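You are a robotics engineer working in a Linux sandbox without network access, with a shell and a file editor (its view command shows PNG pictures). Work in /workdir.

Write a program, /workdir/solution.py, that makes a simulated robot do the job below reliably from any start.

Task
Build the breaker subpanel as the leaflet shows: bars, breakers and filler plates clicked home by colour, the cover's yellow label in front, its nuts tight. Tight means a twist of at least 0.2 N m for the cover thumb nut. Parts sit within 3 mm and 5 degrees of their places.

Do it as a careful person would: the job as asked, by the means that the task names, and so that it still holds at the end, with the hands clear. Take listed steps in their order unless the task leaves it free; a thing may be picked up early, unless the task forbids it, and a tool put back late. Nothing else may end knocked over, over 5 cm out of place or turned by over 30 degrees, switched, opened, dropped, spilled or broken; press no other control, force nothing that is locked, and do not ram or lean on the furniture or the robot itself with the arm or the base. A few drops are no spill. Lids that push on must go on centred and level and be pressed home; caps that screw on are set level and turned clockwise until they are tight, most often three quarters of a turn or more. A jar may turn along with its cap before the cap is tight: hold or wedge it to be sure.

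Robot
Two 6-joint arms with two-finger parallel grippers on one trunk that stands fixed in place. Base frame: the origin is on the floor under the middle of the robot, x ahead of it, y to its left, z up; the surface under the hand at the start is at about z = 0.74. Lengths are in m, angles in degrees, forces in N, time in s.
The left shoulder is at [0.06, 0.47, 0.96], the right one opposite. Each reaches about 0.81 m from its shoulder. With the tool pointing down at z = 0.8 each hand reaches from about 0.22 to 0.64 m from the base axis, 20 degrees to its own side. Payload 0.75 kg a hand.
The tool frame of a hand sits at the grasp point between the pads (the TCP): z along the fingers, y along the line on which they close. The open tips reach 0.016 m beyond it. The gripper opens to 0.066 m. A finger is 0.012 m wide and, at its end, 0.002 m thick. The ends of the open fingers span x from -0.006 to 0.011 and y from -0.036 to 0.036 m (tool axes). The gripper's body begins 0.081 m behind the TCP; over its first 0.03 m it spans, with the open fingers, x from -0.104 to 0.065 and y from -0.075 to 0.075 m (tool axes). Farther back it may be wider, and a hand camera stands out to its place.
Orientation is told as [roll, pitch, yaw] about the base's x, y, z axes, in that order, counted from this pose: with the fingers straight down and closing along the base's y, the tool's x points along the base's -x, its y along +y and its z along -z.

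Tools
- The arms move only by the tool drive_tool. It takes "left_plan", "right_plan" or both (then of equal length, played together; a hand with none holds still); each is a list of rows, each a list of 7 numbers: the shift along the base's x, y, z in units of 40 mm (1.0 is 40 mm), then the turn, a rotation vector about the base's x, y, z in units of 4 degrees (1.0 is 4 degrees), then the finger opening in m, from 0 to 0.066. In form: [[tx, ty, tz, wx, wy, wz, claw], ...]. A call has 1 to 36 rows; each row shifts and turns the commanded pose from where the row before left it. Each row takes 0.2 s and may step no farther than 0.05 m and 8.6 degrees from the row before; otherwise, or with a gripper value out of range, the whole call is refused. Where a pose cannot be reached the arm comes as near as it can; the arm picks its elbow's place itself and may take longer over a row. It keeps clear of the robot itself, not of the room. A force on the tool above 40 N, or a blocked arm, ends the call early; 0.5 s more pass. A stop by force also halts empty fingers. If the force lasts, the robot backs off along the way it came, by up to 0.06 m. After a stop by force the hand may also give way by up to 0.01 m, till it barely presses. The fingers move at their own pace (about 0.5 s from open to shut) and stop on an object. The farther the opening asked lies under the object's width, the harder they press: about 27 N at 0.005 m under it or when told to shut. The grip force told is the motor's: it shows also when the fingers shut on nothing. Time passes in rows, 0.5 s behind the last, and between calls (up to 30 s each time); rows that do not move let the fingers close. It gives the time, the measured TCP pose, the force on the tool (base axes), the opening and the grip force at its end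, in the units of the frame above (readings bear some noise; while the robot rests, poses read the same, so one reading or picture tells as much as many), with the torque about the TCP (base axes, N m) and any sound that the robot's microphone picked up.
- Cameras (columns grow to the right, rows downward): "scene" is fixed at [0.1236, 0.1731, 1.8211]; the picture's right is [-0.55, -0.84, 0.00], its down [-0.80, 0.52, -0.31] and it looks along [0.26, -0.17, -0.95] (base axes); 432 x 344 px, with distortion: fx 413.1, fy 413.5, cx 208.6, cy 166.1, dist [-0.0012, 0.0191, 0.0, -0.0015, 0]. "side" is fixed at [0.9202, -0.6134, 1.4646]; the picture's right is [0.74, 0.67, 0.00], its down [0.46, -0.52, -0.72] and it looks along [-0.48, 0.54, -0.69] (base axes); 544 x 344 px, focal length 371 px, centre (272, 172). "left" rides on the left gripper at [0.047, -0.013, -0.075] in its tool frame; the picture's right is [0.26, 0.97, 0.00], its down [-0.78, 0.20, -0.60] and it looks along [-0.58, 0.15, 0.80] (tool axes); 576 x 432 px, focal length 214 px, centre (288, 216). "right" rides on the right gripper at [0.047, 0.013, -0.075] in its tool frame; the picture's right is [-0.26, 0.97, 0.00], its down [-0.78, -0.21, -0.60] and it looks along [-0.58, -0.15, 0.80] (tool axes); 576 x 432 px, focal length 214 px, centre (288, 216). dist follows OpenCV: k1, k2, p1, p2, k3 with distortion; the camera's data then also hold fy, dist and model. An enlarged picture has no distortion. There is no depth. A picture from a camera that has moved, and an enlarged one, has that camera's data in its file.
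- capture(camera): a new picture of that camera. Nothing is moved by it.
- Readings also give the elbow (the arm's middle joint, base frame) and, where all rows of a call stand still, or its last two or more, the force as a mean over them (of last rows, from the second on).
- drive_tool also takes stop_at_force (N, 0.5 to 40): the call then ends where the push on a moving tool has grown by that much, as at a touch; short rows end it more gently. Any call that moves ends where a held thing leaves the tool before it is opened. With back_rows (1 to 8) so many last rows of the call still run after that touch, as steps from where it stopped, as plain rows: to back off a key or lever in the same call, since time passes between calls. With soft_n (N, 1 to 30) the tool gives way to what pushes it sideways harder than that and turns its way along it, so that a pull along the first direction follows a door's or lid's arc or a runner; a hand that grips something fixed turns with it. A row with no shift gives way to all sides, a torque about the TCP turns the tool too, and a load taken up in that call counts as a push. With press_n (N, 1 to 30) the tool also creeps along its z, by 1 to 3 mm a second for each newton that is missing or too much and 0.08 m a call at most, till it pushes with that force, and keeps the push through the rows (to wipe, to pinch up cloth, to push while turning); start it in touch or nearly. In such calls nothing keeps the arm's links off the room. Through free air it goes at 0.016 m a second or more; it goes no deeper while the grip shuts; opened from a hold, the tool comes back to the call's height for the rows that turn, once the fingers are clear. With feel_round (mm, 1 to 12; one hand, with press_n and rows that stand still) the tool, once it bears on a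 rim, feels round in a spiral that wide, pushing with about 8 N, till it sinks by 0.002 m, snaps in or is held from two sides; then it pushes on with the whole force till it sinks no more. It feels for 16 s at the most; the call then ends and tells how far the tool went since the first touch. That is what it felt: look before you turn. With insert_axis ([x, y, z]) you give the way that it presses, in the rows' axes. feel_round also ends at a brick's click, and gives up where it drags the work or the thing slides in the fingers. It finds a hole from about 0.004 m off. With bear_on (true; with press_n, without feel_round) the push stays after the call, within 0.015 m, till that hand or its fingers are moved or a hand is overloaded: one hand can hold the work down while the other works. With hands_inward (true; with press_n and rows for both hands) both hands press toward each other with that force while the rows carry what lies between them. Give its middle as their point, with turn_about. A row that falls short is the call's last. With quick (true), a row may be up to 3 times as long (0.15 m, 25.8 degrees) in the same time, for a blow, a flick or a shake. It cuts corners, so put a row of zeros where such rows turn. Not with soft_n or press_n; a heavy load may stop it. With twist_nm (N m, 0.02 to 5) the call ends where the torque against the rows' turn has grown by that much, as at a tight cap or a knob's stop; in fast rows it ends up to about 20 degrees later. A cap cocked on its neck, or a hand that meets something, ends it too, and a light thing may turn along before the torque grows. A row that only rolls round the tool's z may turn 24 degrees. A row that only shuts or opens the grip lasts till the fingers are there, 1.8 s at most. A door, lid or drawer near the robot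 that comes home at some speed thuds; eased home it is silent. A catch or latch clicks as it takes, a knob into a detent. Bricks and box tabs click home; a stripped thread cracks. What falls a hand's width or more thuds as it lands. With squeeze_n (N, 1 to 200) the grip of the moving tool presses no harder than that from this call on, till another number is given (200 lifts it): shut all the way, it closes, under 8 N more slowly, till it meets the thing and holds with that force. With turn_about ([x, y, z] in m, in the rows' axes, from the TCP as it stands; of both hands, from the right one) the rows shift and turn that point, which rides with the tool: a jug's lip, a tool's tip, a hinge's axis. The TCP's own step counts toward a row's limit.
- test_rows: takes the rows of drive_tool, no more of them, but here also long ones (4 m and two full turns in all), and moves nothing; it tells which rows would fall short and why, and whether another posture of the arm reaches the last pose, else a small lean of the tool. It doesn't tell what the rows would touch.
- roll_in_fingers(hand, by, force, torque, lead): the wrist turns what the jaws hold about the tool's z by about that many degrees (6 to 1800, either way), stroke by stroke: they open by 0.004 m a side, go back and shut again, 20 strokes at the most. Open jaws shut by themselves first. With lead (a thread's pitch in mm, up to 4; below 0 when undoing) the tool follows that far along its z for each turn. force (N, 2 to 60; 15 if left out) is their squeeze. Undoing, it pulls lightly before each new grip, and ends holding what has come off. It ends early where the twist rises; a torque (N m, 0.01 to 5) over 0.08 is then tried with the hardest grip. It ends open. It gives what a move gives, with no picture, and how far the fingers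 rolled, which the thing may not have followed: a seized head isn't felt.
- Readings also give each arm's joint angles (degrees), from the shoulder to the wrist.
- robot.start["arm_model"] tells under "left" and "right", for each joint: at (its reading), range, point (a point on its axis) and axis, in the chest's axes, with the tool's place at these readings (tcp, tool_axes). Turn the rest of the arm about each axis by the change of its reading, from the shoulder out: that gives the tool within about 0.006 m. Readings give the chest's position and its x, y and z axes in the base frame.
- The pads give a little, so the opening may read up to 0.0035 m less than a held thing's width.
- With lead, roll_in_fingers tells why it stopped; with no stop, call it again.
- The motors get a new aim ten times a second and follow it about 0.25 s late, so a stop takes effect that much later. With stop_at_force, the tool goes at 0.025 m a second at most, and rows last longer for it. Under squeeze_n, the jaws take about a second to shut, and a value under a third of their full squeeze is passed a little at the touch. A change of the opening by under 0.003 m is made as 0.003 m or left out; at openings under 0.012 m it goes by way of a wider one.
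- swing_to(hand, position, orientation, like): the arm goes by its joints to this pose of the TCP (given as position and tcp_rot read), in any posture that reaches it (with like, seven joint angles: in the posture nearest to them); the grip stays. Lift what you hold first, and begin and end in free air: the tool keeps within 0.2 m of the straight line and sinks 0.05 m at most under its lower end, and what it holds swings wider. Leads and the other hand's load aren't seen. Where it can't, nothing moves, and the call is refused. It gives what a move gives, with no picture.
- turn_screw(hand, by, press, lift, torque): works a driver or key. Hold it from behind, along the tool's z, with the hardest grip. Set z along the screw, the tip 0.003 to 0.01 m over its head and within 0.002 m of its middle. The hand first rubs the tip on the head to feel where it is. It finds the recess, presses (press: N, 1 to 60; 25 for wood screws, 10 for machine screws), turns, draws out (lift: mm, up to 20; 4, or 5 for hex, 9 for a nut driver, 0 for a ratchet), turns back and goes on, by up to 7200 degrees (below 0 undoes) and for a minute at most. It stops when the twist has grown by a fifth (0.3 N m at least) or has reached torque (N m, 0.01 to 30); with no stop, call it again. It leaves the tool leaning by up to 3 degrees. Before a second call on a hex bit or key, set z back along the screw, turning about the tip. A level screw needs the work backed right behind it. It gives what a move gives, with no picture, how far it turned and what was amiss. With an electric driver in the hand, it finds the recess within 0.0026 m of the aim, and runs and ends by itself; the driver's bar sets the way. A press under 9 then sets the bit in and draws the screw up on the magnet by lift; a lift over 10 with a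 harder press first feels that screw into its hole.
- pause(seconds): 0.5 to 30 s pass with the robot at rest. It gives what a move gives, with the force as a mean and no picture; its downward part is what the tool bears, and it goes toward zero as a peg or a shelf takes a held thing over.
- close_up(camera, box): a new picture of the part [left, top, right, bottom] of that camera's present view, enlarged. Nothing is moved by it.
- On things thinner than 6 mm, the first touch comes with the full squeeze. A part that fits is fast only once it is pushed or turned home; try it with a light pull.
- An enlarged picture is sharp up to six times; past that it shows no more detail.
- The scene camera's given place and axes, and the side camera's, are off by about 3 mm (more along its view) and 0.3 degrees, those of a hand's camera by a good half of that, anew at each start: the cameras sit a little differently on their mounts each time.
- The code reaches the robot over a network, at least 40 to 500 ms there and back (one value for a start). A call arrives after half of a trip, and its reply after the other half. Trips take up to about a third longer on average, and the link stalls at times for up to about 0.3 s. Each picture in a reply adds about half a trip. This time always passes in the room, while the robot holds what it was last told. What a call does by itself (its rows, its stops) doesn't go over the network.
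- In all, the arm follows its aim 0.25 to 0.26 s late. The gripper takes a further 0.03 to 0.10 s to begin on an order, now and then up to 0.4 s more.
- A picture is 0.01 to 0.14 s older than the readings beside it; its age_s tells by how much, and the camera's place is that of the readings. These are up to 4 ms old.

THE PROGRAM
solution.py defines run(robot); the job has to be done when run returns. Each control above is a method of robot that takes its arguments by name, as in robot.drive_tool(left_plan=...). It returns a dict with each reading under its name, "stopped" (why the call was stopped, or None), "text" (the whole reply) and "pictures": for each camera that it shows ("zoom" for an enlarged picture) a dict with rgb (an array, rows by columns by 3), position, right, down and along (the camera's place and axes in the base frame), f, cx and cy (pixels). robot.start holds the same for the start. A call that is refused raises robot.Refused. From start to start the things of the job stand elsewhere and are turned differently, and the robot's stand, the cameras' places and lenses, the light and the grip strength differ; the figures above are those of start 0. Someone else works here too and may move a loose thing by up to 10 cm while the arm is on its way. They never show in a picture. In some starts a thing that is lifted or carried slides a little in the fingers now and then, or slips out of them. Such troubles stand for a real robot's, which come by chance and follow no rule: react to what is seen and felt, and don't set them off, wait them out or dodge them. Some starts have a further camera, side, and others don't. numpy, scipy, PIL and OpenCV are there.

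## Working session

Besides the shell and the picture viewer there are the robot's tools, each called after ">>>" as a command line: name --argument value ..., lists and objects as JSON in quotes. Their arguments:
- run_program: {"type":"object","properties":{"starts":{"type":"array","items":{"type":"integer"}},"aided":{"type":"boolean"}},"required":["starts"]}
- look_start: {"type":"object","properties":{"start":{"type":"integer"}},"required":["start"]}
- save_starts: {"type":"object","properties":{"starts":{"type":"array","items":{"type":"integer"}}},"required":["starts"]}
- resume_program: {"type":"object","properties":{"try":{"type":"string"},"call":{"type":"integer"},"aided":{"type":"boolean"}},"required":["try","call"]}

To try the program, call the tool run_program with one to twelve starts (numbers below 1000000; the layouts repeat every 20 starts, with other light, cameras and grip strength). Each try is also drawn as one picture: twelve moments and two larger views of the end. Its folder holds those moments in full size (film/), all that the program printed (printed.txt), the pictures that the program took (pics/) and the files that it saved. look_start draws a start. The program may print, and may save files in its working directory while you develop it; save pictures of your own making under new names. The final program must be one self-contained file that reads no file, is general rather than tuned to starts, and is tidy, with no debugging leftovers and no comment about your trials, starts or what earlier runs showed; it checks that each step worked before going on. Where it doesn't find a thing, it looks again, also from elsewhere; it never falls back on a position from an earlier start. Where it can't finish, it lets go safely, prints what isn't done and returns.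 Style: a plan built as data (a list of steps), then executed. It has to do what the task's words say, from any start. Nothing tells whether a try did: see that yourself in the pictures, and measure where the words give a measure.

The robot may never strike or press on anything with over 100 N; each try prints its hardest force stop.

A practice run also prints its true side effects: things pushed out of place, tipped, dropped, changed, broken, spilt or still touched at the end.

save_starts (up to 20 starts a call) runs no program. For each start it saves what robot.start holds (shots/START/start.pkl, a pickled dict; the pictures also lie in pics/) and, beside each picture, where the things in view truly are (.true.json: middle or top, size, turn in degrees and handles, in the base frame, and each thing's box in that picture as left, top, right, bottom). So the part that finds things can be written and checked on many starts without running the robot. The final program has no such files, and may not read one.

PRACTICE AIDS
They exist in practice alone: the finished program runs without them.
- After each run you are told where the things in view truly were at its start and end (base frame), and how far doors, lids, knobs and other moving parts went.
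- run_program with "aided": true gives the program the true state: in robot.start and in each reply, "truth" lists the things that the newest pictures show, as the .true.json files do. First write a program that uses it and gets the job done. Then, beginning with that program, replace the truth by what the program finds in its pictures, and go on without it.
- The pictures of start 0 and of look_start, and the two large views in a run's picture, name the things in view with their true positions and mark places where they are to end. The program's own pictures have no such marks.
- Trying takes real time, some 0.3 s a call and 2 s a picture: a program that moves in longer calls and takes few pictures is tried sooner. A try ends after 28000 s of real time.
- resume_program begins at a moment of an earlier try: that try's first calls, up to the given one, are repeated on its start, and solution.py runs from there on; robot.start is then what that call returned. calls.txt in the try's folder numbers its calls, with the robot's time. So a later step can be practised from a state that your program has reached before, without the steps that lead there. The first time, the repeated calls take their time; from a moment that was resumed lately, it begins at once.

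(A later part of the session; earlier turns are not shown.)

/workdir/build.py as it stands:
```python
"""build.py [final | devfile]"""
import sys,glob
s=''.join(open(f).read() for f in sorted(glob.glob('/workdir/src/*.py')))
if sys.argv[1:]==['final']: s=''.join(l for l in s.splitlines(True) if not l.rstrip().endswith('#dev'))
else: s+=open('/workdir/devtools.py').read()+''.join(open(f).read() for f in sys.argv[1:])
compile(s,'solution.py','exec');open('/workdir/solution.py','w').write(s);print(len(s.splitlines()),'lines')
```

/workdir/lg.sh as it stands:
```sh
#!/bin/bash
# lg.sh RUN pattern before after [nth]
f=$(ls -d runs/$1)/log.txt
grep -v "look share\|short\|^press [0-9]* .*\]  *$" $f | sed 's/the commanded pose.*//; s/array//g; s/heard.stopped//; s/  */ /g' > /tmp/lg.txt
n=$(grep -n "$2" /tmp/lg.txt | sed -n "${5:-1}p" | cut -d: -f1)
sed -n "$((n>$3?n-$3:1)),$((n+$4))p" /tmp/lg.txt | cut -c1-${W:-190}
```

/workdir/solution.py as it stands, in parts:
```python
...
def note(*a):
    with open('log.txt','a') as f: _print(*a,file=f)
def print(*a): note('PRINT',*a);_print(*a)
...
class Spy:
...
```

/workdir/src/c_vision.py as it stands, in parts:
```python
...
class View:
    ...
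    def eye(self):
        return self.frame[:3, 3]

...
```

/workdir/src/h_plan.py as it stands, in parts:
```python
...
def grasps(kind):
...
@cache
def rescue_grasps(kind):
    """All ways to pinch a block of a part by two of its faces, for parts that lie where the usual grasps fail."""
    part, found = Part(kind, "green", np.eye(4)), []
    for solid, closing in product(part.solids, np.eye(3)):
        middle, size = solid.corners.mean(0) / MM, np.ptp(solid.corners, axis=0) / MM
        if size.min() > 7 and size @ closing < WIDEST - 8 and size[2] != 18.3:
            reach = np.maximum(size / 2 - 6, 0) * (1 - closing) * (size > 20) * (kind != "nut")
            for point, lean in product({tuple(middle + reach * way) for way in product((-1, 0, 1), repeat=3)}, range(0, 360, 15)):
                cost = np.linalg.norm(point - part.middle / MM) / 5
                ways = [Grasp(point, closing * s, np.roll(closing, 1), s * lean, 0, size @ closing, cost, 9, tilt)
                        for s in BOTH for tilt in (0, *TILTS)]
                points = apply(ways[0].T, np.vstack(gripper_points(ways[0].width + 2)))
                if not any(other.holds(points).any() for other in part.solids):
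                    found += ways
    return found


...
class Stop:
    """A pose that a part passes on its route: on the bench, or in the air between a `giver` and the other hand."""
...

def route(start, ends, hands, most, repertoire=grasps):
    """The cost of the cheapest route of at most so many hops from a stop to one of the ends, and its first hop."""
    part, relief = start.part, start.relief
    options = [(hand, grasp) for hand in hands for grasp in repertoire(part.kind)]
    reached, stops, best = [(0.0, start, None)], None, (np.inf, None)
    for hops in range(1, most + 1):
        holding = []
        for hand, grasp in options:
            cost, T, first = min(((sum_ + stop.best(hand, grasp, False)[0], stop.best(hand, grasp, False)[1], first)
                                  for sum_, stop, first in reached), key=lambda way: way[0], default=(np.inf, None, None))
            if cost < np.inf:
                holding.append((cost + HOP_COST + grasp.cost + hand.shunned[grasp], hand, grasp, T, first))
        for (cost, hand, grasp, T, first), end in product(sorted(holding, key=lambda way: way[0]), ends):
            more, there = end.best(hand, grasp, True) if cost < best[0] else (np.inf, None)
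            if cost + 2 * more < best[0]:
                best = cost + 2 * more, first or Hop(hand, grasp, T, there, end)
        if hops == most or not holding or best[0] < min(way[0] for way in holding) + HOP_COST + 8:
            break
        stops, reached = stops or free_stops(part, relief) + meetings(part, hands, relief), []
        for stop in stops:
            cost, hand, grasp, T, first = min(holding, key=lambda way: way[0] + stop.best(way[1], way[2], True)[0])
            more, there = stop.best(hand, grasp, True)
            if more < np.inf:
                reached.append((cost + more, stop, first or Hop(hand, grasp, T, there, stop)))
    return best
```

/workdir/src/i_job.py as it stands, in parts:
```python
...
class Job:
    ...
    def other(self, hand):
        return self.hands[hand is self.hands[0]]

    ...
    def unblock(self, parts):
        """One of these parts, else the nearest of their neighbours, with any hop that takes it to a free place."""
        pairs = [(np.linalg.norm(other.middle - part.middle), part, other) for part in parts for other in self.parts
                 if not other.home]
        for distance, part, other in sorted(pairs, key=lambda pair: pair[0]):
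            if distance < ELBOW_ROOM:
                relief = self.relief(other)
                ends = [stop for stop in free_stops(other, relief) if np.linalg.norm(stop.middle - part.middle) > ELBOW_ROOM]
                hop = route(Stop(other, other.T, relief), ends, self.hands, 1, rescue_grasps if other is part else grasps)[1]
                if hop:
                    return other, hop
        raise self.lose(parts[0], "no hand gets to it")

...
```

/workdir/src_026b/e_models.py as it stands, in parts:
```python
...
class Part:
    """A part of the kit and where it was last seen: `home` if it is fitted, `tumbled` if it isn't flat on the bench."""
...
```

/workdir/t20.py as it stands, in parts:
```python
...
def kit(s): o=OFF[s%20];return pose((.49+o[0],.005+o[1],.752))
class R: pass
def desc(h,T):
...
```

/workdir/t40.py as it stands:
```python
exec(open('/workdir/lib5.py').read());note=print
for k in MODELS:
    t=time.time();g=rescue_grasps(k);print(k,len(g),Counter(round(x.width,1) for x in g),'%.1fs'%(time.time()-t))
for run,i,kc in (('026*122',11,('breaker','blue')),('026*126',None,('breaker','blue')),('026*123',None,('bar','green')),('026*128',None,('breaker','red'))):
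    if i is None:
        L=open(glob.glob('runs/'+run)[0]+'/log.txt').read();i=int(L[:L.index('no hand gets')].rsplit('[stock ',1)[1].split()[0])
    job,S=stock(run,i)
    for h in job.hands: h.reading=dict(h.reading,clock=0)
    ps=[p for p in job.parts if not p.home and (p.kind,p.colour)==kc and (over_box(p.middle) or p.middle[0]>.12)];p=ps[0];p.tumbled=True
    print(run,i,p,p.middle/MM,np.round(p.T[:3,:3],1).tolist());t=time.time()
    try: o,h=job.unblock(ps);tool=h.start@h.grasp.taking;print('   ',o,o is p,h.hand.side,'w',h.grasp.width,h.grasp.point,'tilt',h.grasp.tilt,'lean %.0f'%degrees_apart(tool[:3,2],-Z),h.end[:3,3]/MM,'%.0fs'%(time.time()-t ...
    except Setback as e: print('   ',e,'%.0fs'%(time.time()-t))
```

```bash
cd /workdir && python3 - <<'E'
def sub(f,a,b,n=1):
    s=open(f).read();assert s.count(a)>=1,(f,a);open(f,'w').write(s.replace(a,b) if n==0 else s.replace(a,b,n))
H='src/h_plan.py';J='src/i_job.py'
sub(H,'def rescue_grasps(kind):','def rescue_grasps(kind, colour):')
sub(H,'Part(kind, "green", np.eye(4)), []','Part(kind, colour, np.eye(4)), []')
sub(H,' and size[2] != 18.3','')
sub(H,'most, repertoire=grasps):','most, more_grasps=()):')
sub(H,'for grasp in repertoire(part.kind)]','for grasp in (*grasps(part.kind), *more_grasps)]')
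sub(J,'''                hop = route(Stop(other, other.T, relief), ends, self.hands, 1, rescue_grasps if other is part else grasps)[1]
''','''                more_grasps = rescue_grasps(part.kind, part.colour) if other is part else ()
                hop = route(Stop(other, other.T, relief), ends, self.hands, 1, more_grasps)[1]
''')
sub('t20.py','class R: pass','class R: Refused=KeyError')
sub('t40.py','rescue_grasps(k)','rescue_grasps(k,"yellow" if k=="main" else "green")')
E
python3 t40.py
```

```text
bar 840 Counter({np.float64(12.0): 700, np.float64(16.0): 140}) 0.2s
breaker 4950 Counter({np.float64(24.6): 2880, np.float64(39.7): 780, np.float64(24.9): 720, np.float64(43.4): 390, np.float64(7.8): 90, np.float64(11.9): 90}) 1.4s
main 5070 Counter({np.float64(50.8): 2880, np.float64(39.7): 740, np.float64(51.1): 720, np.float64(43.4): 370, np.float64(7.8): 270, np.float64(38.1): 90}) 1.5s
cover 620 Counter({np.float64(11.7): 620}) 0.4s
nut 720 Counter({np.float64(25.8): 480, np.float64(14.0): 240}) 0.1s
filler 1450 Counter({np.float64(11.8): 1060, np.float64(31.4): 390}) 0.4s
026*122 11 blue breaker [-42.0 -73.5  28.4] [[-1.0, -0.0, -0.0], [-0.0, 0.1, 1.0], [-0.0, 1.0, -0.1]]
    blue breaker True right w 39.7 (np.float64(30.799999999999997), np.float64(6.300000000000001), np.float64(19.85)) tilt 0 lean 17 [-140.9   -0.0   12.3] 2s
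026*126 6 blue breaker [-65.7 -19.5  40.3] [[-0.0, -0.0, 1.0], [-1.0, -0.0, -0.0], [0.0, -1.0, -0.0]]
    blue breaker True right w 43.4 (np.float64(0.0), np.float64(-6.300000000000001), np.float64(48.65)) tilt 0 lean 13 [-192.0   50.5   12.3] 1s
026*123 2 green bar [-41.3 -90.3  33.8] [[0.8, 0.5, -0.3], [0.5, -0.8, -0.2], [-0.3, 0.1, -0.9]]
    no hand gets to it 0s
026*128 7 red breaker [147.5 215.6   9.5] [[-1.0, -0.2, 0.1], [-0.1, 0.0, -1.0], [0.2, -1.0, -0.0]]
    red breaker True left w 39.7 (np.float64(-30.799999999999997), np.float64(0.0), np.float64(19.85)) tilt 0 lean 3 [-77.0 210.5  12.3] 2s
```

```bash
cd /workdir && ls v/parts*.pkl | tr '\n' ' '; (timeout 550 python3 t20.py 1 19 2 5 2>&1 | grep "NO WAY\|hops\|cover\|Error\|Trace" | cut -c1-170) & (timeout 550 python3 t20.py 7 8 15 6 2>&1 | grep "NO WAY\|hops\|cover\|Error\|Trace" | cut -c1-170); wait
cat > dev6.py <<'E'
_run=run
def run(robot):
    t0=time.process_time()
    try: _run(Spy(robot))
    except Exception: print(traceback.format_exc())
    note('END cpu %.0f'%(time.process_time()-t0))
E
python3 build.py dev6.py; python3 -m pyflakes solution.py 2>&1 | head
```

```text
v/parts0.pkl v/parts1.pkl v/parts10.pkl v/parts18.pkl v/parts2.pkl v/parts4.pkl v/parts5.pkl v/parts6.pkl v/parts7.pkl v/parts9.pkl 7 cover [-0.0 -0.0  0.1] (  -5,-319) ln40 s0.481 q  51  54   64 ( -33, -40) ln39 s0.568 q  39  52  108
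7 hops 22 18s
Traceback (most recent call last):
FileNotFoundError: [Errno 2] No such file or directory: 'v/parts8.pkl'
1 cover [-0.0 -0.0  0.1] (  -5,-319) ln39 s0.527 q  45  63   67 ( -33, -48) ln39 s0.576 q  40  59  103
1 hops 26 36s
Traceback (most recent call last):
FileNotFoundError: [Errno 2] No such file or directory: 'v/parts19.pkl'
2044 lines
python3.13: No module named pyflakes
```

>>> run_program --starts '[201,219,202,205,207,208,215,206,209,210,212,214]' --aided false

```text
start 201: the program ran to its end; ended at 2425 s after 1261 calls; force stops 0; side effects: none; picture: runs/027_start201/film.png
truly, at the start (base frame, m): panel cover middle [0.585, -0.315, 0.773], turned -90.0 degrees; twenty amp breaker middle [0.548, 0.25, 0.786], turned -90.0 degrees; twenty amp breaker middle [0.66, 0.31, 0.786], turned -90.0 degrees; thirty amp breaker middle [0.436, 0.37, 0.786], turned -90.0 degrees; fifteen amp breaker middle [0.66, 0.19, 0.786], turned -90.0 degrees; fifteen amp breaker middle [0.66, 0.37, 0.786], turned -90.0 degrees; twenty amp breaker middle [0.429, 0.308, 0.764], turned 19.0 degrees; fifteen amp breaker middle [0.548, 0.31, 0.786], turned -90.0 degrees; thirty amp breaker middle [0.66, 0.25, 0.786], turned -90.0 degrees; twenty amp breaker middle [0.548, 0.37, 0.786], turned -90.0 degrees; fifteen amp breaker middle [0.548, 0.19, 0.786], turned -90.0 degrees; main breaker middle [0.436, 0.232, 0.786], turned -90.0 degrees; neutral bar middle [0.437, 0.1, 0.758], turned 27.0 degrees; ground bar middle [0.42, -0.04, 0.76], turned 0.0 degrees; cover thumb nut middle [0.417, -0.155, 0.759], turned -90.0 degrees; cover thumb nut middle [0.417, -0.213, 0.759], turned -90.0 degrees
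truly, at the end (base frame, m): panel cover middle [0.588, 0.005, 0.815], turned -90.0 degrees; twenty amp breaker middle [0.632, 0.032, 0.799], turned -89.0 degrees; twenty amp breaker middle [0.546, 0.058, 0.799], turned -90.0 degrees; thirty amp breaker middle [0.546, 0.006, 0.799], turned 90.0 degrees; fifteen amp breaker middle [0.546, 0.032, 0.799], turned -90.0 degrees; fifteen amp breaker middle [0.545, 0.085, 0.799], turned -90.0 degrees; twenty amp breaker middle [0.546, -0.02, 0.799], turned 91.0 degrees; fifteen amp breaker middle [0.546, -0.046, 0.799], turned 90.0 degrees; thirty amp breaker middle [0.632, -0.02, 0.799], turned -92.0 degrees; twenty amp breaker middle [0.632, 0.006, 0.799], turned -91.0 degrees; fifteen amp breaker middle [0.632, -0.046, 0.799], turned -91.0 degrees; main breaker middle [0.632, 0.072, 0.799], turned -89.0 degrees; neutral bar middle [0.588, 0.127, 0.786], turned -89.0 degrees; ground bar middle [0.589, -0.115, 0.786], turned -90.0 degrees; cover thumb nut middle [0.499, 0.14, 0.815], turned 1.0 degrees; cover thumb nut middle [0.678, -0.128, 0.815], turned 3.0 degrees
green breaker: it has slipped out
red breaker: it has slipped out

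start 219: the program ran to its end; ended at 2971 s after 1529 calls; force stops 0; side effects: none; picture: runs/027_start219/film.png
truly, at the start (base frame, m): panel cover middle [0.585, -0.315, 0.773], turned -90.0 degrees; twenty amp breaker middle [0.548, 0.25, 0.786], turned -90.0 degrees; twenty amp breaker middle [0.66, 0.31, 0.786], turned -90.0 degrees; thirty amp breaker middle [0.436, 0.37, 0.786], turned -90.0 degrees; fifteen amp breaker middle [0.66, 0.19, 0.786], turned -90.0 degrees; fifteen amp breaker middle [0.66, 0.37, 0.786], turned -90.0 degrees; twenty amp breaker middle [0.436, 0.31, 0.786], turned -90.0 degrees; fifteen amp breaker middle [0.548, 0.31, 0.786], turned -90.0 degrees; thirty amp breaker middle [0.66, 0.25, 0.786], turned -90.0 degrees; twenty amp breaker middle [0.548, 0.37, 0.786], turned -90.0 degrees; fifteen amp breaker middle [0.527, 0.204, 0.764], turned 98.0 degrees; main breaker middle [0.413, 0.215, 0.778], turned 25.0 degrees; neutral bar middle [0.403, 0.11, 0.758], turned 40.0 degrees; ground bar middle [0.42, -0.04, 0.76], turned 0.0 degrees; cover thumb nut middle [0.4, -0.138, 0.759], turned -129.0 degrees; cover thumb nut middle [0.417, -0.213, 0.759], turned -90.0 degrees
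truly, at the end (base frame, m): panel cover middle [0.59, 0.003, 0.815], turned -91.0 degrees; twenty amp breaker middle [0.635, 0.004, 0.799], turned 89.0 degrees; twenty amp breaker middle [0.549, 0.057, 0.799], turned -90.0 degrees; thirty amp breaker middle [0.549, 0.005, 0.799], turned 90.0 degrees; fifteen amp breaker middle [0.634, -0.049, 0.799], turned -91.0 degrees; fifteen amp breaker middle [0.549, 0.083, 0.799], turned -90.0 degrees; twenty amp breaker middle [0.635, 0.03, 0.799], turned -92.0 degrees; fifteen amp breaker middle [0.549, 0.031, 0.799], turned -90.0 degrees; thirty amp breaker middle [0.634, -0.022, 0.799], turned -91.0 degrees; twenty amp breaker middle [0.548, -0.022, 0.799], turned -91.0 degrees; fifteen amp breaker middle [0.548, -0.048, 0.799], turned -90.0 degrees; main breaker middle [0.635, 0.069, 0.799], turned -90.0 degrees; cover thumb nut middle [0.502, -0.129, 0.815], turned -171.0 degrees; cover thumb nut middle [0.504, 0.139, 0.815], turned -73.0 degrees; cover thumb nut middle [0.68, -0.13, 0.815], turned 148.0 degrees; cover thumb nut middle [0.682, 0.138, 0.815], turned -123.0 degrees
silver nut: it does not go in
silver nut: it does not go in
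silver nut: it does not go in
silver nut: it does not go in
silver nut: it does not go in

start 202: the program ran to its end; ended at 2318 s after 1015 calls; force stops 0; side effects: none; picture: runs/027_start202/film.png
truly, at the start (base frame, m): panel cover middle [0.535, -0.265, 0.773], turned -90.0 degrees; twenty amp breaker middle [0.498, 0.3, 0.786], turned -90.0 degrees; twenty amp breaker middle [0.61, 0.36, 0.786], turned -90.0 degrees; thirty amp breaker middle [0.386, 0.42, 0.786], turned -90.0 degrees; fifteen amp breaker middle [0.61, 0.24, 0.786], turned -90.0 degrees; fifteen amp breaker middle [0.61, 0.42, 0.786], turned -90.0 degrees; twenty amp breaker middle [0.386, 0.36, 0.786], turned -90.0 degrees; fifteen amp breaker middle [0.498, 0.36, 0.786], turned -90.0 degrees; thirty amp breaker middle [0.592, 0.288, 0.764], turned 33.0 degrees; twenty amp breaker middle [0.498, 0.42, 0.786], turned -90.0 degrees; fifteen amp breaker middle [0.498, 0.24, 0.786], turned -90.0 degrees; main breaker middle [0.399, 0.267, 0.778], turned 13.0 degrees; neutral bar middle [0.37, 0.155, 0.76], turned 0.0 degrees; ground bar middle [0.37, 0.01, 0.76], turned 0.0 degrees; cover thumb nut middle [0.367, -0.105, 0.759], turned -90.0 degrees; cover thumb nut middle [0.363, -0.151, 0.759], turned -59.0 degrees
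truly, at the end (base frame, m): panel cover middle [0.54, 0.055, 0.815], turned -91.0 degrees; twenty amp breaker middle [0.498, 0.029, 0.799], turned -91.0 degrees; twenty amp breaker middle [0.585, 0.08, 0.799], turned -90.0 degrees; thirty amp breaker middle [0.584, 0.028, 0.799], turned 89.0 degrees; fifteen amp breaker middle [0.497, 0.003, 0.799], turned -90.0 degrees; fifteen amp breaker middle [0.499, 0.134, 0.799], turned -90.0 degrees; twenty amp breaker middle [0.584, 0.054, 0.799], turned 89.0 degrees; fifteen amp breaker middle [0.499, 0.082, 0.799], turned -90.0 degrees; thirty amp breaker middle [0.498, 0.055, 0.799], turned -91.0 degrees; twenty amp breaker middle [0.499, 0.108, 0.799], turned -91.0 degrees; fifteen amp breaker middle [0.583, 0.002, 0.799], turned -91.0 degrees; main breaker middle [0.585, 0.12, 0.799], turned 88.0 degrees; neutral bar middle [0.543, 0.176, 0.786], turned 89.0 degrees; cover thumb nut middle [0.454, 0.19, 0.815], turned -58.0 degrees; cover thumb nut middle [0.45, -0.078, 0.815], turned -129.0 degrees; cover thumb nut middle [0.628, -0.081, 0.815], turned -119.0 degrees

start 205: the program ran to its end; ended at 301 s after 197 calls; force stops 0; side effects: none; picture: runs/027_start205/film.png
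truly, at the start (base frame, m): panel cover middle [0.535, -0.365, 0.773], turned -90.0 degrees; twenty amp breaker middle [0.498, 0.2, 0.786], turned -90.0 degrees; twenty amp breaker middle [0.61, 0.26, 0.786], turned -90.0 degrees; thirty amp breaker middle [0.368, 0.329, 0.764], turned 78.0 degrees; fifteen amp breaker middle [0.61, 0.14, 0.786], turned -90.0 degrees; fifteen amp breaker middle [0.61, 0.32, 0.786], turned -90.0 degrees; twenty amp breaker middle [0.386, 0.26, 0.786], turned -90.0 degrees; fifteen amp breaker middle [0.498, 0.26, 0.786], turned -90.0 degrees; thirty amp breaker middle [0.61, 0.2, 0.786], turned -90.0 degrees; twenty amp breaker middle [0.498, 0.32, 0.786], turned -90.0 degrees; fifteen amp breaker middle [0.498, 0.14, 0.786], turned -90.0 degrees; main breaker middle [0.37, 0.191, 0.778], turned 38.0 degrees; neutral bar middle [0.354, 0.054, 0.758], turned 145.0 degrees; ground bar middle [0.385, -0.081, 0.758], turned 29.0 degrees; cover thumb nut middle [0.367, -0.205, 0.759], turned -90.0 degrees; cover thumb nut middle [0.367, -0.263, 0.759], turned -90.0 degrees
truly, at the end (base frame, m): panel cover middle [0.535, -0.365, 0.773], turned -90.0 degrees; twenty amp breaker middle [0.498, 0.2, 0.786], turned -90.0 degrees; twenty amp breaker middle [0.61, 0.26, 0.786], turned -90.0 degrees; thirty amp breaker middle [0.368, 0.329, 0.764], turned 79.0 degrees; fifteen amp breaker middle [0.61, 0.14, 0.786], turned -90.0 degrees; fifteen amp breaker middle [0.61, 0.32, 0.786], turned -90.0 degrees; twenty amp breaker middle [0.386, 0.26, 0.786], turned -90.0 degrees; fifteen amp breaker middle [0.498, 0.26, 0.786], turned -90.0 degrees; thirty amp breaker middle [0.61, 0.2, 0.786], turned -90.0 degrees; twenty amp breaker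 middle [0.498, 0.32, 0.786], turned -90.0 degrees; fifteen amp breaker middle [0.498, 0.14, 0.786], turned -90.0 degrees; main breaker middle [0.37, 0.191, 0.778], turned 38.0 degrees; neutral bar middle [0.35, 0.045, 0.758], turned 31.0 degrees; ground bar middle [0.385, -0.081, 0.758], turned 29.0 degrees; cover thumb nut middle [0.367, -0.205, 0.759], turned -90.0 degrees; cover thumb nut middle [0.367, -0.263, 0.759], turned -90.0 degrees
white bar: the fingers have missed it
white bar: it is not where it was
white bar: the fingers have missed it
white bar: the fingers have missed it
white bar: the fingers have missed it
white bar: the fingers have missed it
white bar: the fingers have missed it
Not done: click the white bar
Not done: click the green bar
Not done: click the yellow main
Not done: click the red breaker
Not done: click the red breaker
Not done: click the green breaker
Not done: click the blue breaker
Not done: click the blue breaker
Not done: click the red breaker
Not done: click the blue breaker
Not done: click the green breaker
Not done: click the red breaker
Not done: click the blue breaker
Not done: lay the steel cover
Not done: start the silver nut
Not done: tighten the silver nut
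Not done: start the silver nut
Not done: tighten the silver nut
Not done: start the silver nut
Not done: tighten the silver nut
Not done: start the silver nut
Not done: tighten the silver nut
Not done: click the orange filler
Not done: click the orange filler

start 207: the program ran to its end; ended at 2061 s after 1059 calls; force stops 0; side effects: none; picture: runs/027_start207/film.png
truly, at the start (base frame, m): panel cover middle [0.535, -0.265, 0.773], turned -90.0 degrees; twenty amp breaker middle [0.498, 0.3, 0.786], turned -90.0 degrees; twenty amp breaker middle [0.61, 0.36, 0.786], turned -90.0 degrees; thirty amp breaker middle [0.386, 0.42, 0.786], turned -90.0 degrees; fifteen amp breaker middle [0.61, 0.24, 0.786], turned -90.0 degrees; fifteen amp breaker middle [0.61, 0.42, 0.786], turned -90.0 degrees; twenty amp breaker middle [0.386, 0.36, 0.786], turned -90.0 degrees; fifteen amp breaker middle [0.498, 0.36, 0.786], turned -90.0 degrees; thirty amp breaker middle [0.61, 0.3, 0.786], turned -90.0 degrees; twenty amp breaker middle [0.498, 0.42, 0.786], turned -90.0 degrees; fifteen amp breaker middle [0.498, 0.24, 0.786], turned -90.0 degrees; main breaker middle [0.386, 0.282, 0.786], turned -90.0 degrees; neutral bar middle [0.359, 0.187, 0.758], turned 57.0 degrees; ground bar middle [0.356, 0.082, 0.758], turned -177.0 degrees; cover thumb nut middle [0.367, -0.105, 0.759], turned -90.0 degrees; cover thumb nut middle [0.353, -0.157, 0.759], turned 53.0 degrees
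truly, at the end (base frame, m): panel cover middle [0.538, 0.054, 0.815], turned -90.0 degrees; twenty amp breaker middle [0.496, 0.03, 0.799], turned -90.0 degrees; twenty amp breaker middle [0.582, 0.082, 0.799], turned -90.0 degrees; thirty amp breaker middle [0.582, 0.03, 0.799], turned 91.0 degrees; fifteen amp breaker middle [0.496, 0.003, 0.799], turned -90.0 degrees; fifteen amp breaker middle [0.496, 0.082, 0.799], turned -90.0 degrees; twenty amp breaker middle [0.582, 0.056, 0.799], turned 90.0 degrees; fifteen amp breaker middle [0.496, 0.134, 0.799], turned -90.0 degrees; thirty amp breaker middle [0.496, 0.056, 0.799], turned -90.0 degrees; twenty amp breaker middle [0.496, 0.108, 0.799], turned -90.0 degrees; fifteen amp breaker middle [0.582, 0.003, 0.799], turned -90.0 degrees; main breaker middle [0.582, 0.121, 0.799], turned 90.0 degrees; neutral bar middle [0.539, 0.177, 0.786], turned -90.0 degrees; ground bar middle [0.539, -0.065, 0.786], turned 90.0 degrees; cover thumb nut middle [0.45, 0.19, 0.815], turned -75.0 degrees; cover thumb nut middle [0.45, -0.078, 0.815], turned -32.0 degrees

start 208: the program ran to its end; ended at 2353 s after 1074 calls; force stops 0; side effects: none; picture: runs/027_start208/film.png
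truly, at the start (base frame, m): panel cover middle [0.485, -0.215, 0.773], turned -90.0 degrees; twenty amp breaker middle [0.448, 0.35, 0.786], turned -90.0 degrees; twenty amp breaker middle [0.56, 0.41, 0.786], turned -90.0 degrees; thirty amp breaker middle [0.336, 0.47, 0.786], turned -90.0 degrees; fifteen amp breaker middle [0.56, 0.29, 0.786], turned -90.0 degrees; fifteen amp breaker middle [0.56, 0.47, 0.786], turned -90.0 degrees; twenty amp breaker middle [0.336, 0.41, 0.786], turned -90.0 degrees; fifteen amp breaker middle [0.448, 0.41, 0.786], turned -90.0 degrees; thirty amp breaker middle [0.548, 0.349, 0.764], turned 38.0 degrees; twenty amp breaker middle [0.448, 0.47, 0.786], turned -90.0 degrees; fifteen amp breaker middle [0.448, 0.29, 0.786], turned -90.0 degrees; main breaker middle [0.336, 0.332, 0.786], turned -90.0 degrees; neutral bar middle [0.32, 0.205, 0.76], turned 0.0 degrees; ground bar middle [0.32, 0.06, 0.76], turned 0.0 degrees; cover thumb nut middle [0.317, -0.055, 0.759], turned -90.0 degrees; cover thumb nut middle [0.3, -0.107, 0.759], turned 139.0 degrees
truly, at the end (base frame, m): panel cover middle [0.49, 0.104, 0.815], turned -91.0 degrees; twenty amp breaker middle [0.448, 0.079, 0.799], turned -90.0 degrees; twenty amp breaker middle [0.534, 0.104, 0.799], turned -91.0 degrees; thirty amp breaker middle [0.534, 0.078, 0.799], turned 90.0 degrees; fifteen amp breaker middle [0.447, 0.053, 0.799], turned -91.0 degrees; fifteen amp breaker middle [0.449, 0.184, 0.799], turned -91.0 degrees; twenty amp breaker middle [0.448, 0.158, 0.799], turned -91.0 degrees; fifteen amp breaker middle [0.533, 0.052, 0.799], turned 90.0 degrees; thirty amp breaker middle [0.448, 0.106, 0.799], turned -91.0 degrees; twenty amp breaker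 middle [0.534, 0.131, 0.799], turned -91.0 degrees; fifteen amp breaker middle [0.448, 0.132, 0.799], turned -91.0 degrees; main breaker middle [0.535, 0.17, 0.799], turned -90.0 degrees; neutral bar middle [0.492, 0.226, 0.786], turned 90.0 degrees; ground bar middle [0.489, -0.016, 0.786], turned -91.0 degrees; cover thumb nut middle [0.4, -0.028, 0.815], turned 82.0 degrees; cover thumb nut middle [0.403, 0.24, 0.815], turned 169.0 degrees
white bar: it is not where it was
blue breaker: it has slipped out
red breaker: it has slipped out

start 215: the program ran to its end; ended at 2579 s after 1336 calls; force stops 0; side effects: none; picture: runs/027_start215/film.png
truly, at the start (base frame, m): panel cover middle [0.535, -0.215, 0.773], turned -90.0 degrees; twenty amp breaker middle [0.498, 0.35, 0.786], turned -90.0 degrees; twenty amp breaker middle [0.61, 0.41, 0.786], turned -90.0 degrees; thirty amp breaker middle [0.386, 0.47, 0.786], turned -90.0 degrees; fifteen amp breaker middle [0.61, 0.29, 0.786], turned -90.0 degrees; fifteen amp breaker middle [0.61, 0.47, 0.786], turned -90.0 degrees; twenty amp breaker middle [0.386, 0.41, 0.786], turned -90.0 degrees; fifteen amp breaker middle [0.498, 0.41, 0.786], turned -90.0 degrees; thirty amp breaker middle [0.61, 0.35, 0.786], turned -90.0 degrees; twenty amp breaker middle [0.498, 0.47, 0.786], turned -90.0 degrees; fifteen amp breaker middle [0.498, 0.29, 0.786], turned -90.0 degrees; main breaker middle [0.386, 0.332, 0.786], turned -90.0 degrees; neutral bar middle [0.354, 0.242, 0.758], turned -170.0 degrees; ground bar middle [0.37, 0.06, 0.76], turned 0.0 degrees; cover thumb nut middle [0.367, -0.055, 0.759], turned -90.0 degrees; cover thumb nut middle [0.367, -0.113, 0.759], turned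 -90.0 degrees
truly, at the end (base frame, m): panel cover middle [0.541, 0.105, 0.815], turned -90.0 degrees; twenty amp breaker middle [0.583, 0.104, 0.799], turned 89.0 degrees; twenty amp breaker middle [0.584, 0.131, 0.799], turned -90.0 degrees; thirty amp breaker middle [0.497, 0.105, 0.799], turned -90.0 degrees; fifteen amp breaker middle [0.583, 0.052, 0.799], turned -90.0 degrees; fifteen amp breaker middle [0.498, 0.131, 0.799], turned -90.0 degrees; twenty amp breaker middle [0.497, 0.079, 0.799], turned -90.0 degrees; fifteen amp breaker middle [0.498, 0.183, 0.799], turned -90.0 degrees; thirty amp breaker middle [0.583, 0.078, 0.799], turned -90.0 degrees; twenty amp breaker middle [0.498, 0.157, 0.799], turned -91.0 degrees; fifteen amp breaker middle [0.497, 0.053, 0.799], turned -90.0 degrees; main breaker middle [0.584, 0.17, 0.799], turned -89.0 degrees; cover thumb nut middle [0.452, 0.239, 0.815], turned -73.0 degrees; cover thumb nut middle [0.63, 0.238, 0.815], turned 45.0 degrees; cover thumb nut middle [0.451, -0.029, 0.815], turned -115.0 degrees; cover thumb nut middle [0.629, -0.03, 0.815], turned 2.0 degrees
silver nut: it does not go in
silver nut: it does not go in
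silver nut: it does not go in
silver nut: it does not go in

start 206: the program ran to its end; ended at 1983 s after 997 calls; force stops 0; side effects: none; picture: runs/027_start206/film.png
truly, at the start (base frame, m): panel cover middle [0.485, -0.315, 0.773], turned -90.0 degrees; twenty amp breaker middle [0.448, 0.25, 0.786], turned -90.0 degrees; twenty amp breaker middle [0.56, 0.31, 0.786], turned -90.0 degrees; thirty amp breaker middle [0.336, 0.37, 0.786], turned -90.0 degrees; fifteen amp breaker middle [0.56, 0.19, 0.786], turned -90.0 degrees; fifteen amp breaker middle [0.556, 0.381, 0.764], turned 75.0 degrees; twenty amp breaker middle [0.336, 0.31, 0.786], turned -90.0 degrees; fifteen amp breaker middle [0.448, 0.31, 0.786], turned -90.0 degrees; thirty amp breaker middle [0.56, 0.25, 0.786], turned -90.0 degrees; twenty amp breaker middle [0.448, 0.37, 0.786], turned -90.0 degrees; fifteen amp breaker middle [0.448, 0.19, 0.786], turned -90.0 degrees; main breaker middle [0.336, 0.232, 0.786], turned -90.0 degrees; neutral bar middle [0.32, 0.105, 0.76], turned 0.0 degrees; ground bar middle [0.317, -0.016, 0.758], turned 85.0 degrees; cover thumb nut middle [0.303, -0.142, 0.759], turned -8.0 degrees; cover thumb nut middle [0.3, -0.208, 0.759], turned -99.0 degrees
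truly, at the end (base frame, m): panel cover middle [0.49, 0.005, 0.815], turned -90.0 degrees; twenty amp breaker middle [0.448, 0.058, 0.799], turned -90.0 degrees; twenty amp breaker middle [0.533, 0.031, 0.799], turned -89.0 degrees; thirty amp breaker middle [0.533, -0.021, 0.799], turned 91.0 degrees; fifteen amp breaker middle [0.447, 0.032, 0.799], turned -90.0 degrees; fifteen amp breaker middle [0.447, -0.047, 0.799], turned 89.0 degrees; twenty amp breaker middle [0.447, -0.02, 0.799], turned -90.0 degrees; fifteen amp breaker middle [0.448, 0.084, 0.799], turned -91.0 degrees; thirty amp breaker middle [0.447, 0.006, 0.799], turned -90.0 degrees; twenty amp breaker middle [0.533, 0.005, 0.799], turned 91.0 degrees; fifteen amp breaker middle [0.533, -0.047, 0.799], turned 89.0 degrees; main breaker middle [0.534, 0.071, 0.799], turned 89.0 degrees; cover thumb nut middle [0.402, 0.14, 0.815], turned 39.0 degrees; cover thumb nut middle [0.4, -0.128, 0.815], turned -108.0 degrees; cover thumb nut middle [0.58, 0.139, 0.815], turned -60.0 degrees; cover thumb nut middle [0.578, -0.129, 0.815], turned -49.0 degrees
silver nut: it is not where it was

start 209: the program ran to its end; ended at 2187 s after 1069 calls; force stops 0; side effects: none; picture: runs/027_start209/film.png
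truly, at the start (base frame, m): panel cover middle [0.485, -0.365, 0.773], turned -90.0 degrees; twenty amp breaker middle [0.448, 0.2, 0.786], turned -90.0 degrees; twenty amp breaker middle [0.56, 0.26, 0.786], turned -90.0 degrees; thirty amp breaker middle [0.336, 0.32, 0.786], turned -90.0 degrees; fifteen amp breaker middle [0.56, 0.14, 0.786], turned -90.0 degrees; fifteen amp breaker middle [0.56, 0.32, 0.786], turned -90.0 degrees; twenty amp breaker middle [0.336, 0.26, 0.786], turned -90.0 degrees; fifteen amp breaker middle [0.448, 0.26, 0.786], turned -90.0 degrees; thirty amp breaker middle [0.56, 0.2, 0.786], turned -90.0 degrees; twenty amp breaker middle [0.442, 0.331, 0.764], turned 33.0 degrees; fifteen amp breaker middle [0.448, 0.14, 0.786], turned -90.0 degrees; main breaker middle [0.357, 0.174, 0.778], turned 13.0 degrees; neutral bar middle [0.32, 0.055, 0.76], turned 0.0 degrees; ground bar middle [0.32, -0.09, 0.76], turned 0.0 degrees; cover thumb nut middle [0.317, -0.205, 0.759], turned -90.0 degrees; cover thumb nut middle [0.317, -0.263, 0.759], turned -90.0 degrees
truly, at the end (base frame, m): panel cover middle [0.491, -0.046, 0.815], turned -91.0 degrees; twenty amp breaker middle [0.533, -0.046, 0.799], turned 89.0 degrees; twenty amp breaker middle [0.447, 0.007, 0.799], turned -90.0 degrees; thirty amp breaker middle [0.447, -0.045, 0.799], turned 90.0 degrees; fifteen amp breaker middle [0.447, -0.019, 0.799], turned -90.0 degrees; fifteen amp breaker middle [0.448, 0.033, 0.799], turned -90.0 degrees; twenty amp breaker middle [0.533, -0.019, 0.799], turned 91.0 degrees; fifteen amp breaker middle [0.447, -0.098, 0.799], turned 89.0 degrees; thirty amp breaker middle [0.533, -0.072, 0.799], turned 89.0 degrees; twenty amp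 breaker middle [0.447, -0.071, 0.799], turned -90.0 degrees; fifteen amp breaker middle [0.533, -0.098, 0.799], turned 90.0 degrees; main breaker middle [0.534, 0.02, 0.799], turned 89.0 degrees; cover thumb nut middle [0.401, -0.179, 0.815], turned -105.0 degrees; cover thumb nut middle [0.402, 0.089, 0.815], turned -177.0 degrees; cover thumb nut middle [0.579, -0.18, 0.815], turned 148.0 degrees; cover thumb nut middle [0.58, 0.088, 0.815], turned -11.0 degrees
silver nut: it is not where it was

start 210: the program ran to its end; ended at 2174 s after 989 calls; force stops 0; side effects: none; picture: runs/027_start210/film.png
truly, at the start (base frame, m): panel cover middle [0.485, -0.265, 0.773], turned -90.0 degrees; twenty amp breaker middle [0.448, 0.3, 0.786], turned -90.0 degrees; twenty amp breaker middle [0.56, 0.36, 0.786], turned -90.0 degrees; thirty amp breaker middle [0.344, 0.428, 0.764], turned 47.0 degrees; fifteen amp breaker middle [0.56, 0.24, 0.786], turned -90.0 degrees; fifteen amp breaker middle [0.538, 0.415, 0.764], turned 35.0 degrees; twenty amp breaker middle [0.336, 0.36, 0.786], turned -90.0 degrees; fifteen amp breaker middle [0.448, 0.36, 0.786], turned -90.0 degrees; thirty amp breaker middle [0.56, 0.3, 0.786], turned -90.0 degrees; twenty amp breaker middle [0.448, 0.42, 0.786], turned -90.0 degrees; fifteen amp breaker middle [0.448, 0.24, 0.786], turned -90.0 degrees; main breaker middle [0.346, 0.289, 0.778], turned 13.0 degrees; neutral bar middle [0.32, 0.155, 0.76], turned 0.0 degrees; ground bar middle [0.32, 0.01, 0.76], turned 0.0 degrees; cover thumb nut middle [0.317, -0.105, 0.759], turned -90.0 degrees; cover thumb nut middle [0.317, -0.163, 0.759], turned -90.0 degrees
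truly, at the end (base frame, m): panel cover middle [0.488, 0.055, 0.815], turned -90.0 degrees; twenty amp breaker middle [0.446, 0.029, 0.799], turned -89.0 degrees; twenty amp breaker middle [0.532, 0.055, 0.799], turned -90.0 degrees; thirty amp breaker middle [0.446, 0.055, 0.799], turned 90.0 degrees; fifteen amp breaker middle [0.446, 0.081, 0.799], turned -90.0 degrees; fifteen amp breaker middle [0.446, 0.003, 0.799], turned 91.0 degrees; twenty amp breaker middle [0.446, 0.107, 0.799], turned -90.0 degrees; fifteen amp breaker middle [0.532, 0.003, 0.799], turned 91.0 degrees; thirty amp breaker middle [0.532, 0.029, 0.799], turned -89.0 degrees; twenty amp breaker middle [0.532, 0.082, 0.799], turned -90.0 degrees; fifteen amp breaker middle [0.446, 0.134, 0.799], turned -90.0 degrees; main breaker middle [0.532, 0.121, 0.799], turned -89.0 degrees; cover thumb nut middle [0.399, 0.189, 0.815], turned -171.0 degrees; cover thumb nut middle [0.579, -0.078, 0.815], turned -46.0 degrees; cover thumb nut middle [0.401, -0.079, 0.815], turned -95.0 degrees; cover thumb nut middle [0.577, 0.19, 0.815], turned -64.0 degrees
silver nut: it is not where it was

start 212: the program ran to its end; ended at 2208 s after 992 calls; force stops 0; side effects: none; picture: runs/027_start212/film.png
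truly, at the start (base frame, m): panel cover middle [0.485, -0.315, 0.773], turned -90.0 degrees; twenty amp breaker middle [0.448, 0.25, 0.786], turned -90.0 degrees; twenty amp breaker middle [0.56, 0.31, 0.786], turned -90.0 degrees; thirty amp breaker middle [0.336, 0.37, 0.786], turned -90.0 degrees; fifteen amp breaker middle [0.56, 0.19, 0.786], turned -90.0 degrees; fifteen amp breaker middle [0.549, 0.375, 0.764], turned 63.0 degrees; twenty amp breaker middle [0.336, 0.31, 0.786], turned -90.0 degrees; fifteen amp breaker middle [0.448, 0.31, 0.786], turned -90.0 degrees; thirty amp breaker middle [0.56, 0.25, 0.786], turned -90.0 degrees; twenty amp breaker middle [0.448, 0.37, 0.786], turned -90.0 degrees; fifteen amp breaker middle [0.448, 0.19, 0.786], turned -90.0 degrees; main breaker middle [0.336, 0.232, 0.786], turned -90.0 degrees; neutral bar middle [0.32, 0.105, 0.76], turned 0.0 degrees; ground bar middle [0.318, -0.009, 0.758], turned 63.0 degrees; cover thumb nut middle [0.317, -0.155, 0.759], turned -90.0 degrees; cover thumb nut middle [0.297, -0.208, 0.759], turned -81.0 degrees
truly, at the end (base frame, m): panel cover middle [0.489, 0.006, 0.815], turned -90.0 degrees; twenty amp breaker middle [0.446, 0.059, 0.799], turned -89.0 degrees; twenty amp breaker middle [0.532, 0.033, 0.799], turned -90.0 degrees; thirty amp breaker middle [0.532, -0.02, 0.799], turned 91.0 degrees; fifteen amp breaker middle [0.446, 0.032, 0.799], turned -90.0 degrees; fifteen amp breaker middle [0.446, -0.046, 0.799], turned 89.0 degrees; twenty amp breaker middle [0.446, -0.02, 0.799], turned 90.0 degrees; fifteen amp breaker middle [0.446, 0.085, 0.799], turned -90.0 degrees; thirty amp breaker middle [0.446, 0.006, 0.799], turned -90.0 degrees; twenty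 amp breaker middle [0.532, 0.006, 0.799], turned 91.0 degrees; fifteen amp breaker middle [0.532, -0.046, 0.799], turned 89.0 degrees; main breaker middle [0.532, 0.072, 0.799], turned -90.0 degrees; neutral bar middle [0.489, 0.127, 0.786], turned 90.0 degrees; ground bar middle [0.489, -0.115, 0.786], turned 90.0 degrees; cover thumb nut middle [0.4, 0.14, 0.815], turned -60.0 degrees; cover thumb nut middle [0.578, -0.128, 0.815], turned -154.0 degrees
white bar: it is not where it was

start 214: the program ran to its end; ended at 2316 s after 1053 calls; force stops 0; side effects: none; picture: runs/027_start214/film.png
truly, at the start (base frame, m): panel cover middle [0.485, -0.365, 0.773], turned -90.0 degrees; twenty amp breaker middle [0.448, 0.2, 0.786], turned -90.0 degrees; twenty amp breaker middle [0.557, 0.252, 0.764], turned 33.0 degrees; thirty amp breaker middle [0.336, 0.32, 0.786], turned -90.0 degrees; fifteen amp breaker middle [0.56, 0.14, 0.786], turned -90.0 degrees; fifteen amp breaker middle [0.56, 0.32, 0.786], turned -90.0 degrees; twenty amp breaker middle [0.336, 0.26, 0.786], turned -90.0 degrees; fifteen amp breaker middle [0.448, 0.26, 0.786], turned -90.0 degrees; thirty amp breaker middle [0.56, 0.2, 0.786], turned -90.0 degrees; twenty amp breaker middle [0.448, 0.32, 0.786], turned -90.0 degrees; fifteen amp breaker middle [0.448, 0.14, 0.786], turned -90.0 degrees; main breaker middle [0.332, 0.189, 0.778], turned 13.0 degrees; neutral bar middle [0.32, 0.055, 0.76], turned 0.0 degrees; ground bar middle [0.32, -0.09, 0.76], turned 0.0 degrees; cover thumb nut middle [0.317, -0.205, 0.759], turned -90.0 degrees; cover thumb nut middle [0.317, -0.263, 0.759], turned -90.0 degrees
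truly, at the end (base frame, m): panel cover middle [0.488, -0.046, 0.815], turned -89.0 degrees; twenty amp breaker middle [0.533, -0.044, 0.799], turned 90.0 degrees; twenty amp breaker middle [0.447, -0.071, 0.799], turned -89.0 degrees; thirty amp breaker middle [0.447, -0.045, 0.799], turned 91.0 degrees; fifteen amp breaker middle [0.447, -0.019, 0.799], turned -89.0 degrees; fifteen amp breaker middle [0.446, 0.033, 0.799], turned -89.0 degrees; twenty amp breaker middle [0.533, -0.018, 0.799], turned 91.0 degrees; fifteen amp breaker middle [0.447, -0.098, 0.799], turned 90.0 degrees; thirty amp breaker middle [0.533, -0.071, 0.799], turned 90.0 degrees; twenty amp breaker middle [0.446, 0.007, 0.799], turned -89.0 degrees; fifteen amp breaker middle [0.533, -0.097, 0.799], turned 90.0 degrees; main breaker middle [0.532, 0.021, 0.799], turned 90.0 degrees; neutral bar middle [0.489, 0.076, 0.786], turned 91.0 degrees; ground bar middle [0.491, -0.166, 0.786], turned -89.0 degrees; cover thumb nut middle [0.4, 0.088, 0.815], turned -180.0 degrees; cover thumb nut middle [0.58, -0.178, 0.815], turned -146.0 degrees
green breaker: the fingers have missed it
```

```bash
cd /workdir; cp -r src src_027; ls runs/027_start201/film | tail -4; ls runs/027_start201/pics | tail -3; grep -h "TIGHT" runs/027*/log.txt | sort | uniq -c; grep -h END runs/027*/log.txt | tr '\n' ' '; ./lg.sh '027*205' 'HOP' 3 75
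```

```text
08_1281s.png
09_1588s.png
10_2172s.png
11_2425s.png
862_right.png
866_right.json
866_right.png
     44 TIGHT 0.2
END cpu 139 END cpu 101 END cpu 98 END cpu 103 END cpu 102 END cpu 173 END cpu 121 END cpu 105 END cpu 109 END cpu 121 END cpu 111 END cpu 160 stock: searched [('bar', 'white'), ('bar', 'green'), ('main', 'yellow')] found [('orange filler', 'U', ([-175.2, -392.1, 13.8])), ('steel cover', 'U', ([ -5.2, -320.4, 21.3])), ('silver nut'
[stock 0 t 6]

HOP white bar U cost 14 left w 12.3 lean 20 20 [-186.7 98.4 0.0] [ 0.0 121.0 26.0] t 6.4
 [pic 0 t 45]
 [pic 1 t 49]
 [pic 2 t 55]
 [pic 3 t 60]
sight white bar share 0.34 n 76 like 0.73 [-0.7 -0.3 0.9] [ 0.2 -0.4 -0.4]
land [-0.7 0.8 -1.3]
gripped 15.0 expected 12.3
PRINT white bar: the fingers have missed it
follow 0.80 [0.1 0.1 0.0] [-0.0 -0.0 0.0]
stock: searched [] found [] have 20
[stock 1 t 74]

HOP white bar U cost 14 left w 12.3 lean 25 25 [-189.6 92.8 0.9] [ 0.0 121.0 26.0] t 73.8
 [pic 4 t 89]
sight white bar share 0.41 n 47 like 0.32 [-4.6 -1.0 -0.1] [-0.1 0.1 0.1]
PRINT white bar: it is not where it was
follow 0.80 [0.0 0.0 0.0] [-0.0 -0.0 -0.0]
 accept white bar T 0.97 [-192.8 89.8 19.8] tilt 10
stock: searched [('bar', 'white')] found [('white bar', 'T', ([-192.8, 89.8, 19.8]))] have 20
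[stock 2 t 101]

HOP white bar T cost 12 left w 12.3 lean 21 30 [-194.2 90.3 11.0] [ 0.0 121.0 26.0] t 101.3
 [pic 5 t 129]
sight white bar share 0.61 n 87 like 0.76 [ 2.0 2.9 11.6] [ 6.9 -1.7 -3.3]
 [pic 6 t 131]
sight white bar share 0.40 n 105 like 0.57 [ 3.6 -5.0 -3.9] [-2.8 -2.3 0.8]
land [-1.3 -0.1 -2.5]
land [ 0.1 1.5 -0.5]
gripped 0.0 expected 12.3
PRINT white bar: the fingers have missed it
follow 0.80 [-0.0 0.0 0.0] [-0.0 0.0 0.0]
stock: searched [] found [] have 20
[stock 3 t 148]

HOP white bar T cost 15 left w 12.3 lean 12 20 [-190.8 85.1 18.7] [ 0.0 121.0 26.0] t 147.6
 [pic 7 t 158]
sight white bar share 0.54 n 72 like 0.55 [ 5.7 -0.4 7.3] [ 2.7 3.3 -1.6]
 [pic 8 t 160]
sight white bar share 0.41 n 104 like 0.60 [ 0.9 0.5 -4.8] [ 0.2 -2.1 0.2]
land [1.0 1.0 0.7]
gripped 0.0 expected 12.3
PRINT white bar: the fingers have missed it
follow 0.80 [ 0.0 -0.0 0.0] [-0.0 -0.0 -0.0]
stock: searched [] found [] have 20
[stock 4 t 174]

HOP white bar T cost 15 left w 12.3 lean 19 30 [-190.8 84.3 21.2] [ 0.0 121.0 26.0] t 173.5
 [pic 9 t 184]
sight white bar share 0.56 n 75 like 0.64 [5.6 1.0 2.7] [ 1.8 0.5 -2.5]
 [pic 10 t 186]
sight white bar share 0.43 n 107 like 0.60 [ 1.6 -1.3 -8.5] [-2.8 0.1 1.2]
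land [-1.0 1.5 -2.1]
land [-0.7 2.4 1.1]
land [ 0.9 -1.8 -0.6]
gripped 0.0 expected 12.3
PRINT white bar: the fingers have missed it
follow 0.80 [0.0 0.0 0.0] [-0.0 -0.0 -0.0]
 accept white bar T 0.97 [-192.8 89.7 20.2] tilt 11
stock: searched [('bar', 'white')] found [('white bar', 'T', ([-192.8, 89.7, 20.2]))] have 20
[stock 5 t 204]

HOP white bar T cost 17 left w 12.3 lean 15 25 [-194.4 90.2 11.4] [ 0.0 121.0 26.0] t 204.5
 [pic 11 t 236]
sight white bar share 0.33 n 22 like 0.00 [ 2.1 -2.7 0.1] [ 0.0 -0.2 -2.0]
 [pic 12 t 238]
sight white bar share 0.52 n 46 like 0.73 [6.5 6.1 6.2] [-5.2 -4.7 -3.5]
land [ 1.5 -0.2 -0.1]
gripped 0.0 expected 12.3
PRINT white bar: the fingers have missed it
follow 0.80 [-0.0 0.0 0.0] [-0.0 -0.0 0.0]
 accept white bar 0.97 [-189.4 92.8 9.0] tilt 0
stock: searched [('bar', 'white')] found [('white bar', 'U', ([-189.4, 92.8, 9.0]))] have 20
[stock 6 t 254]

HOP white bar U cost 19 left w 12.3 lean 20 20 [-189.4 92.8 0.0] [ 0.0 121.0 26.0] t 254.1
```

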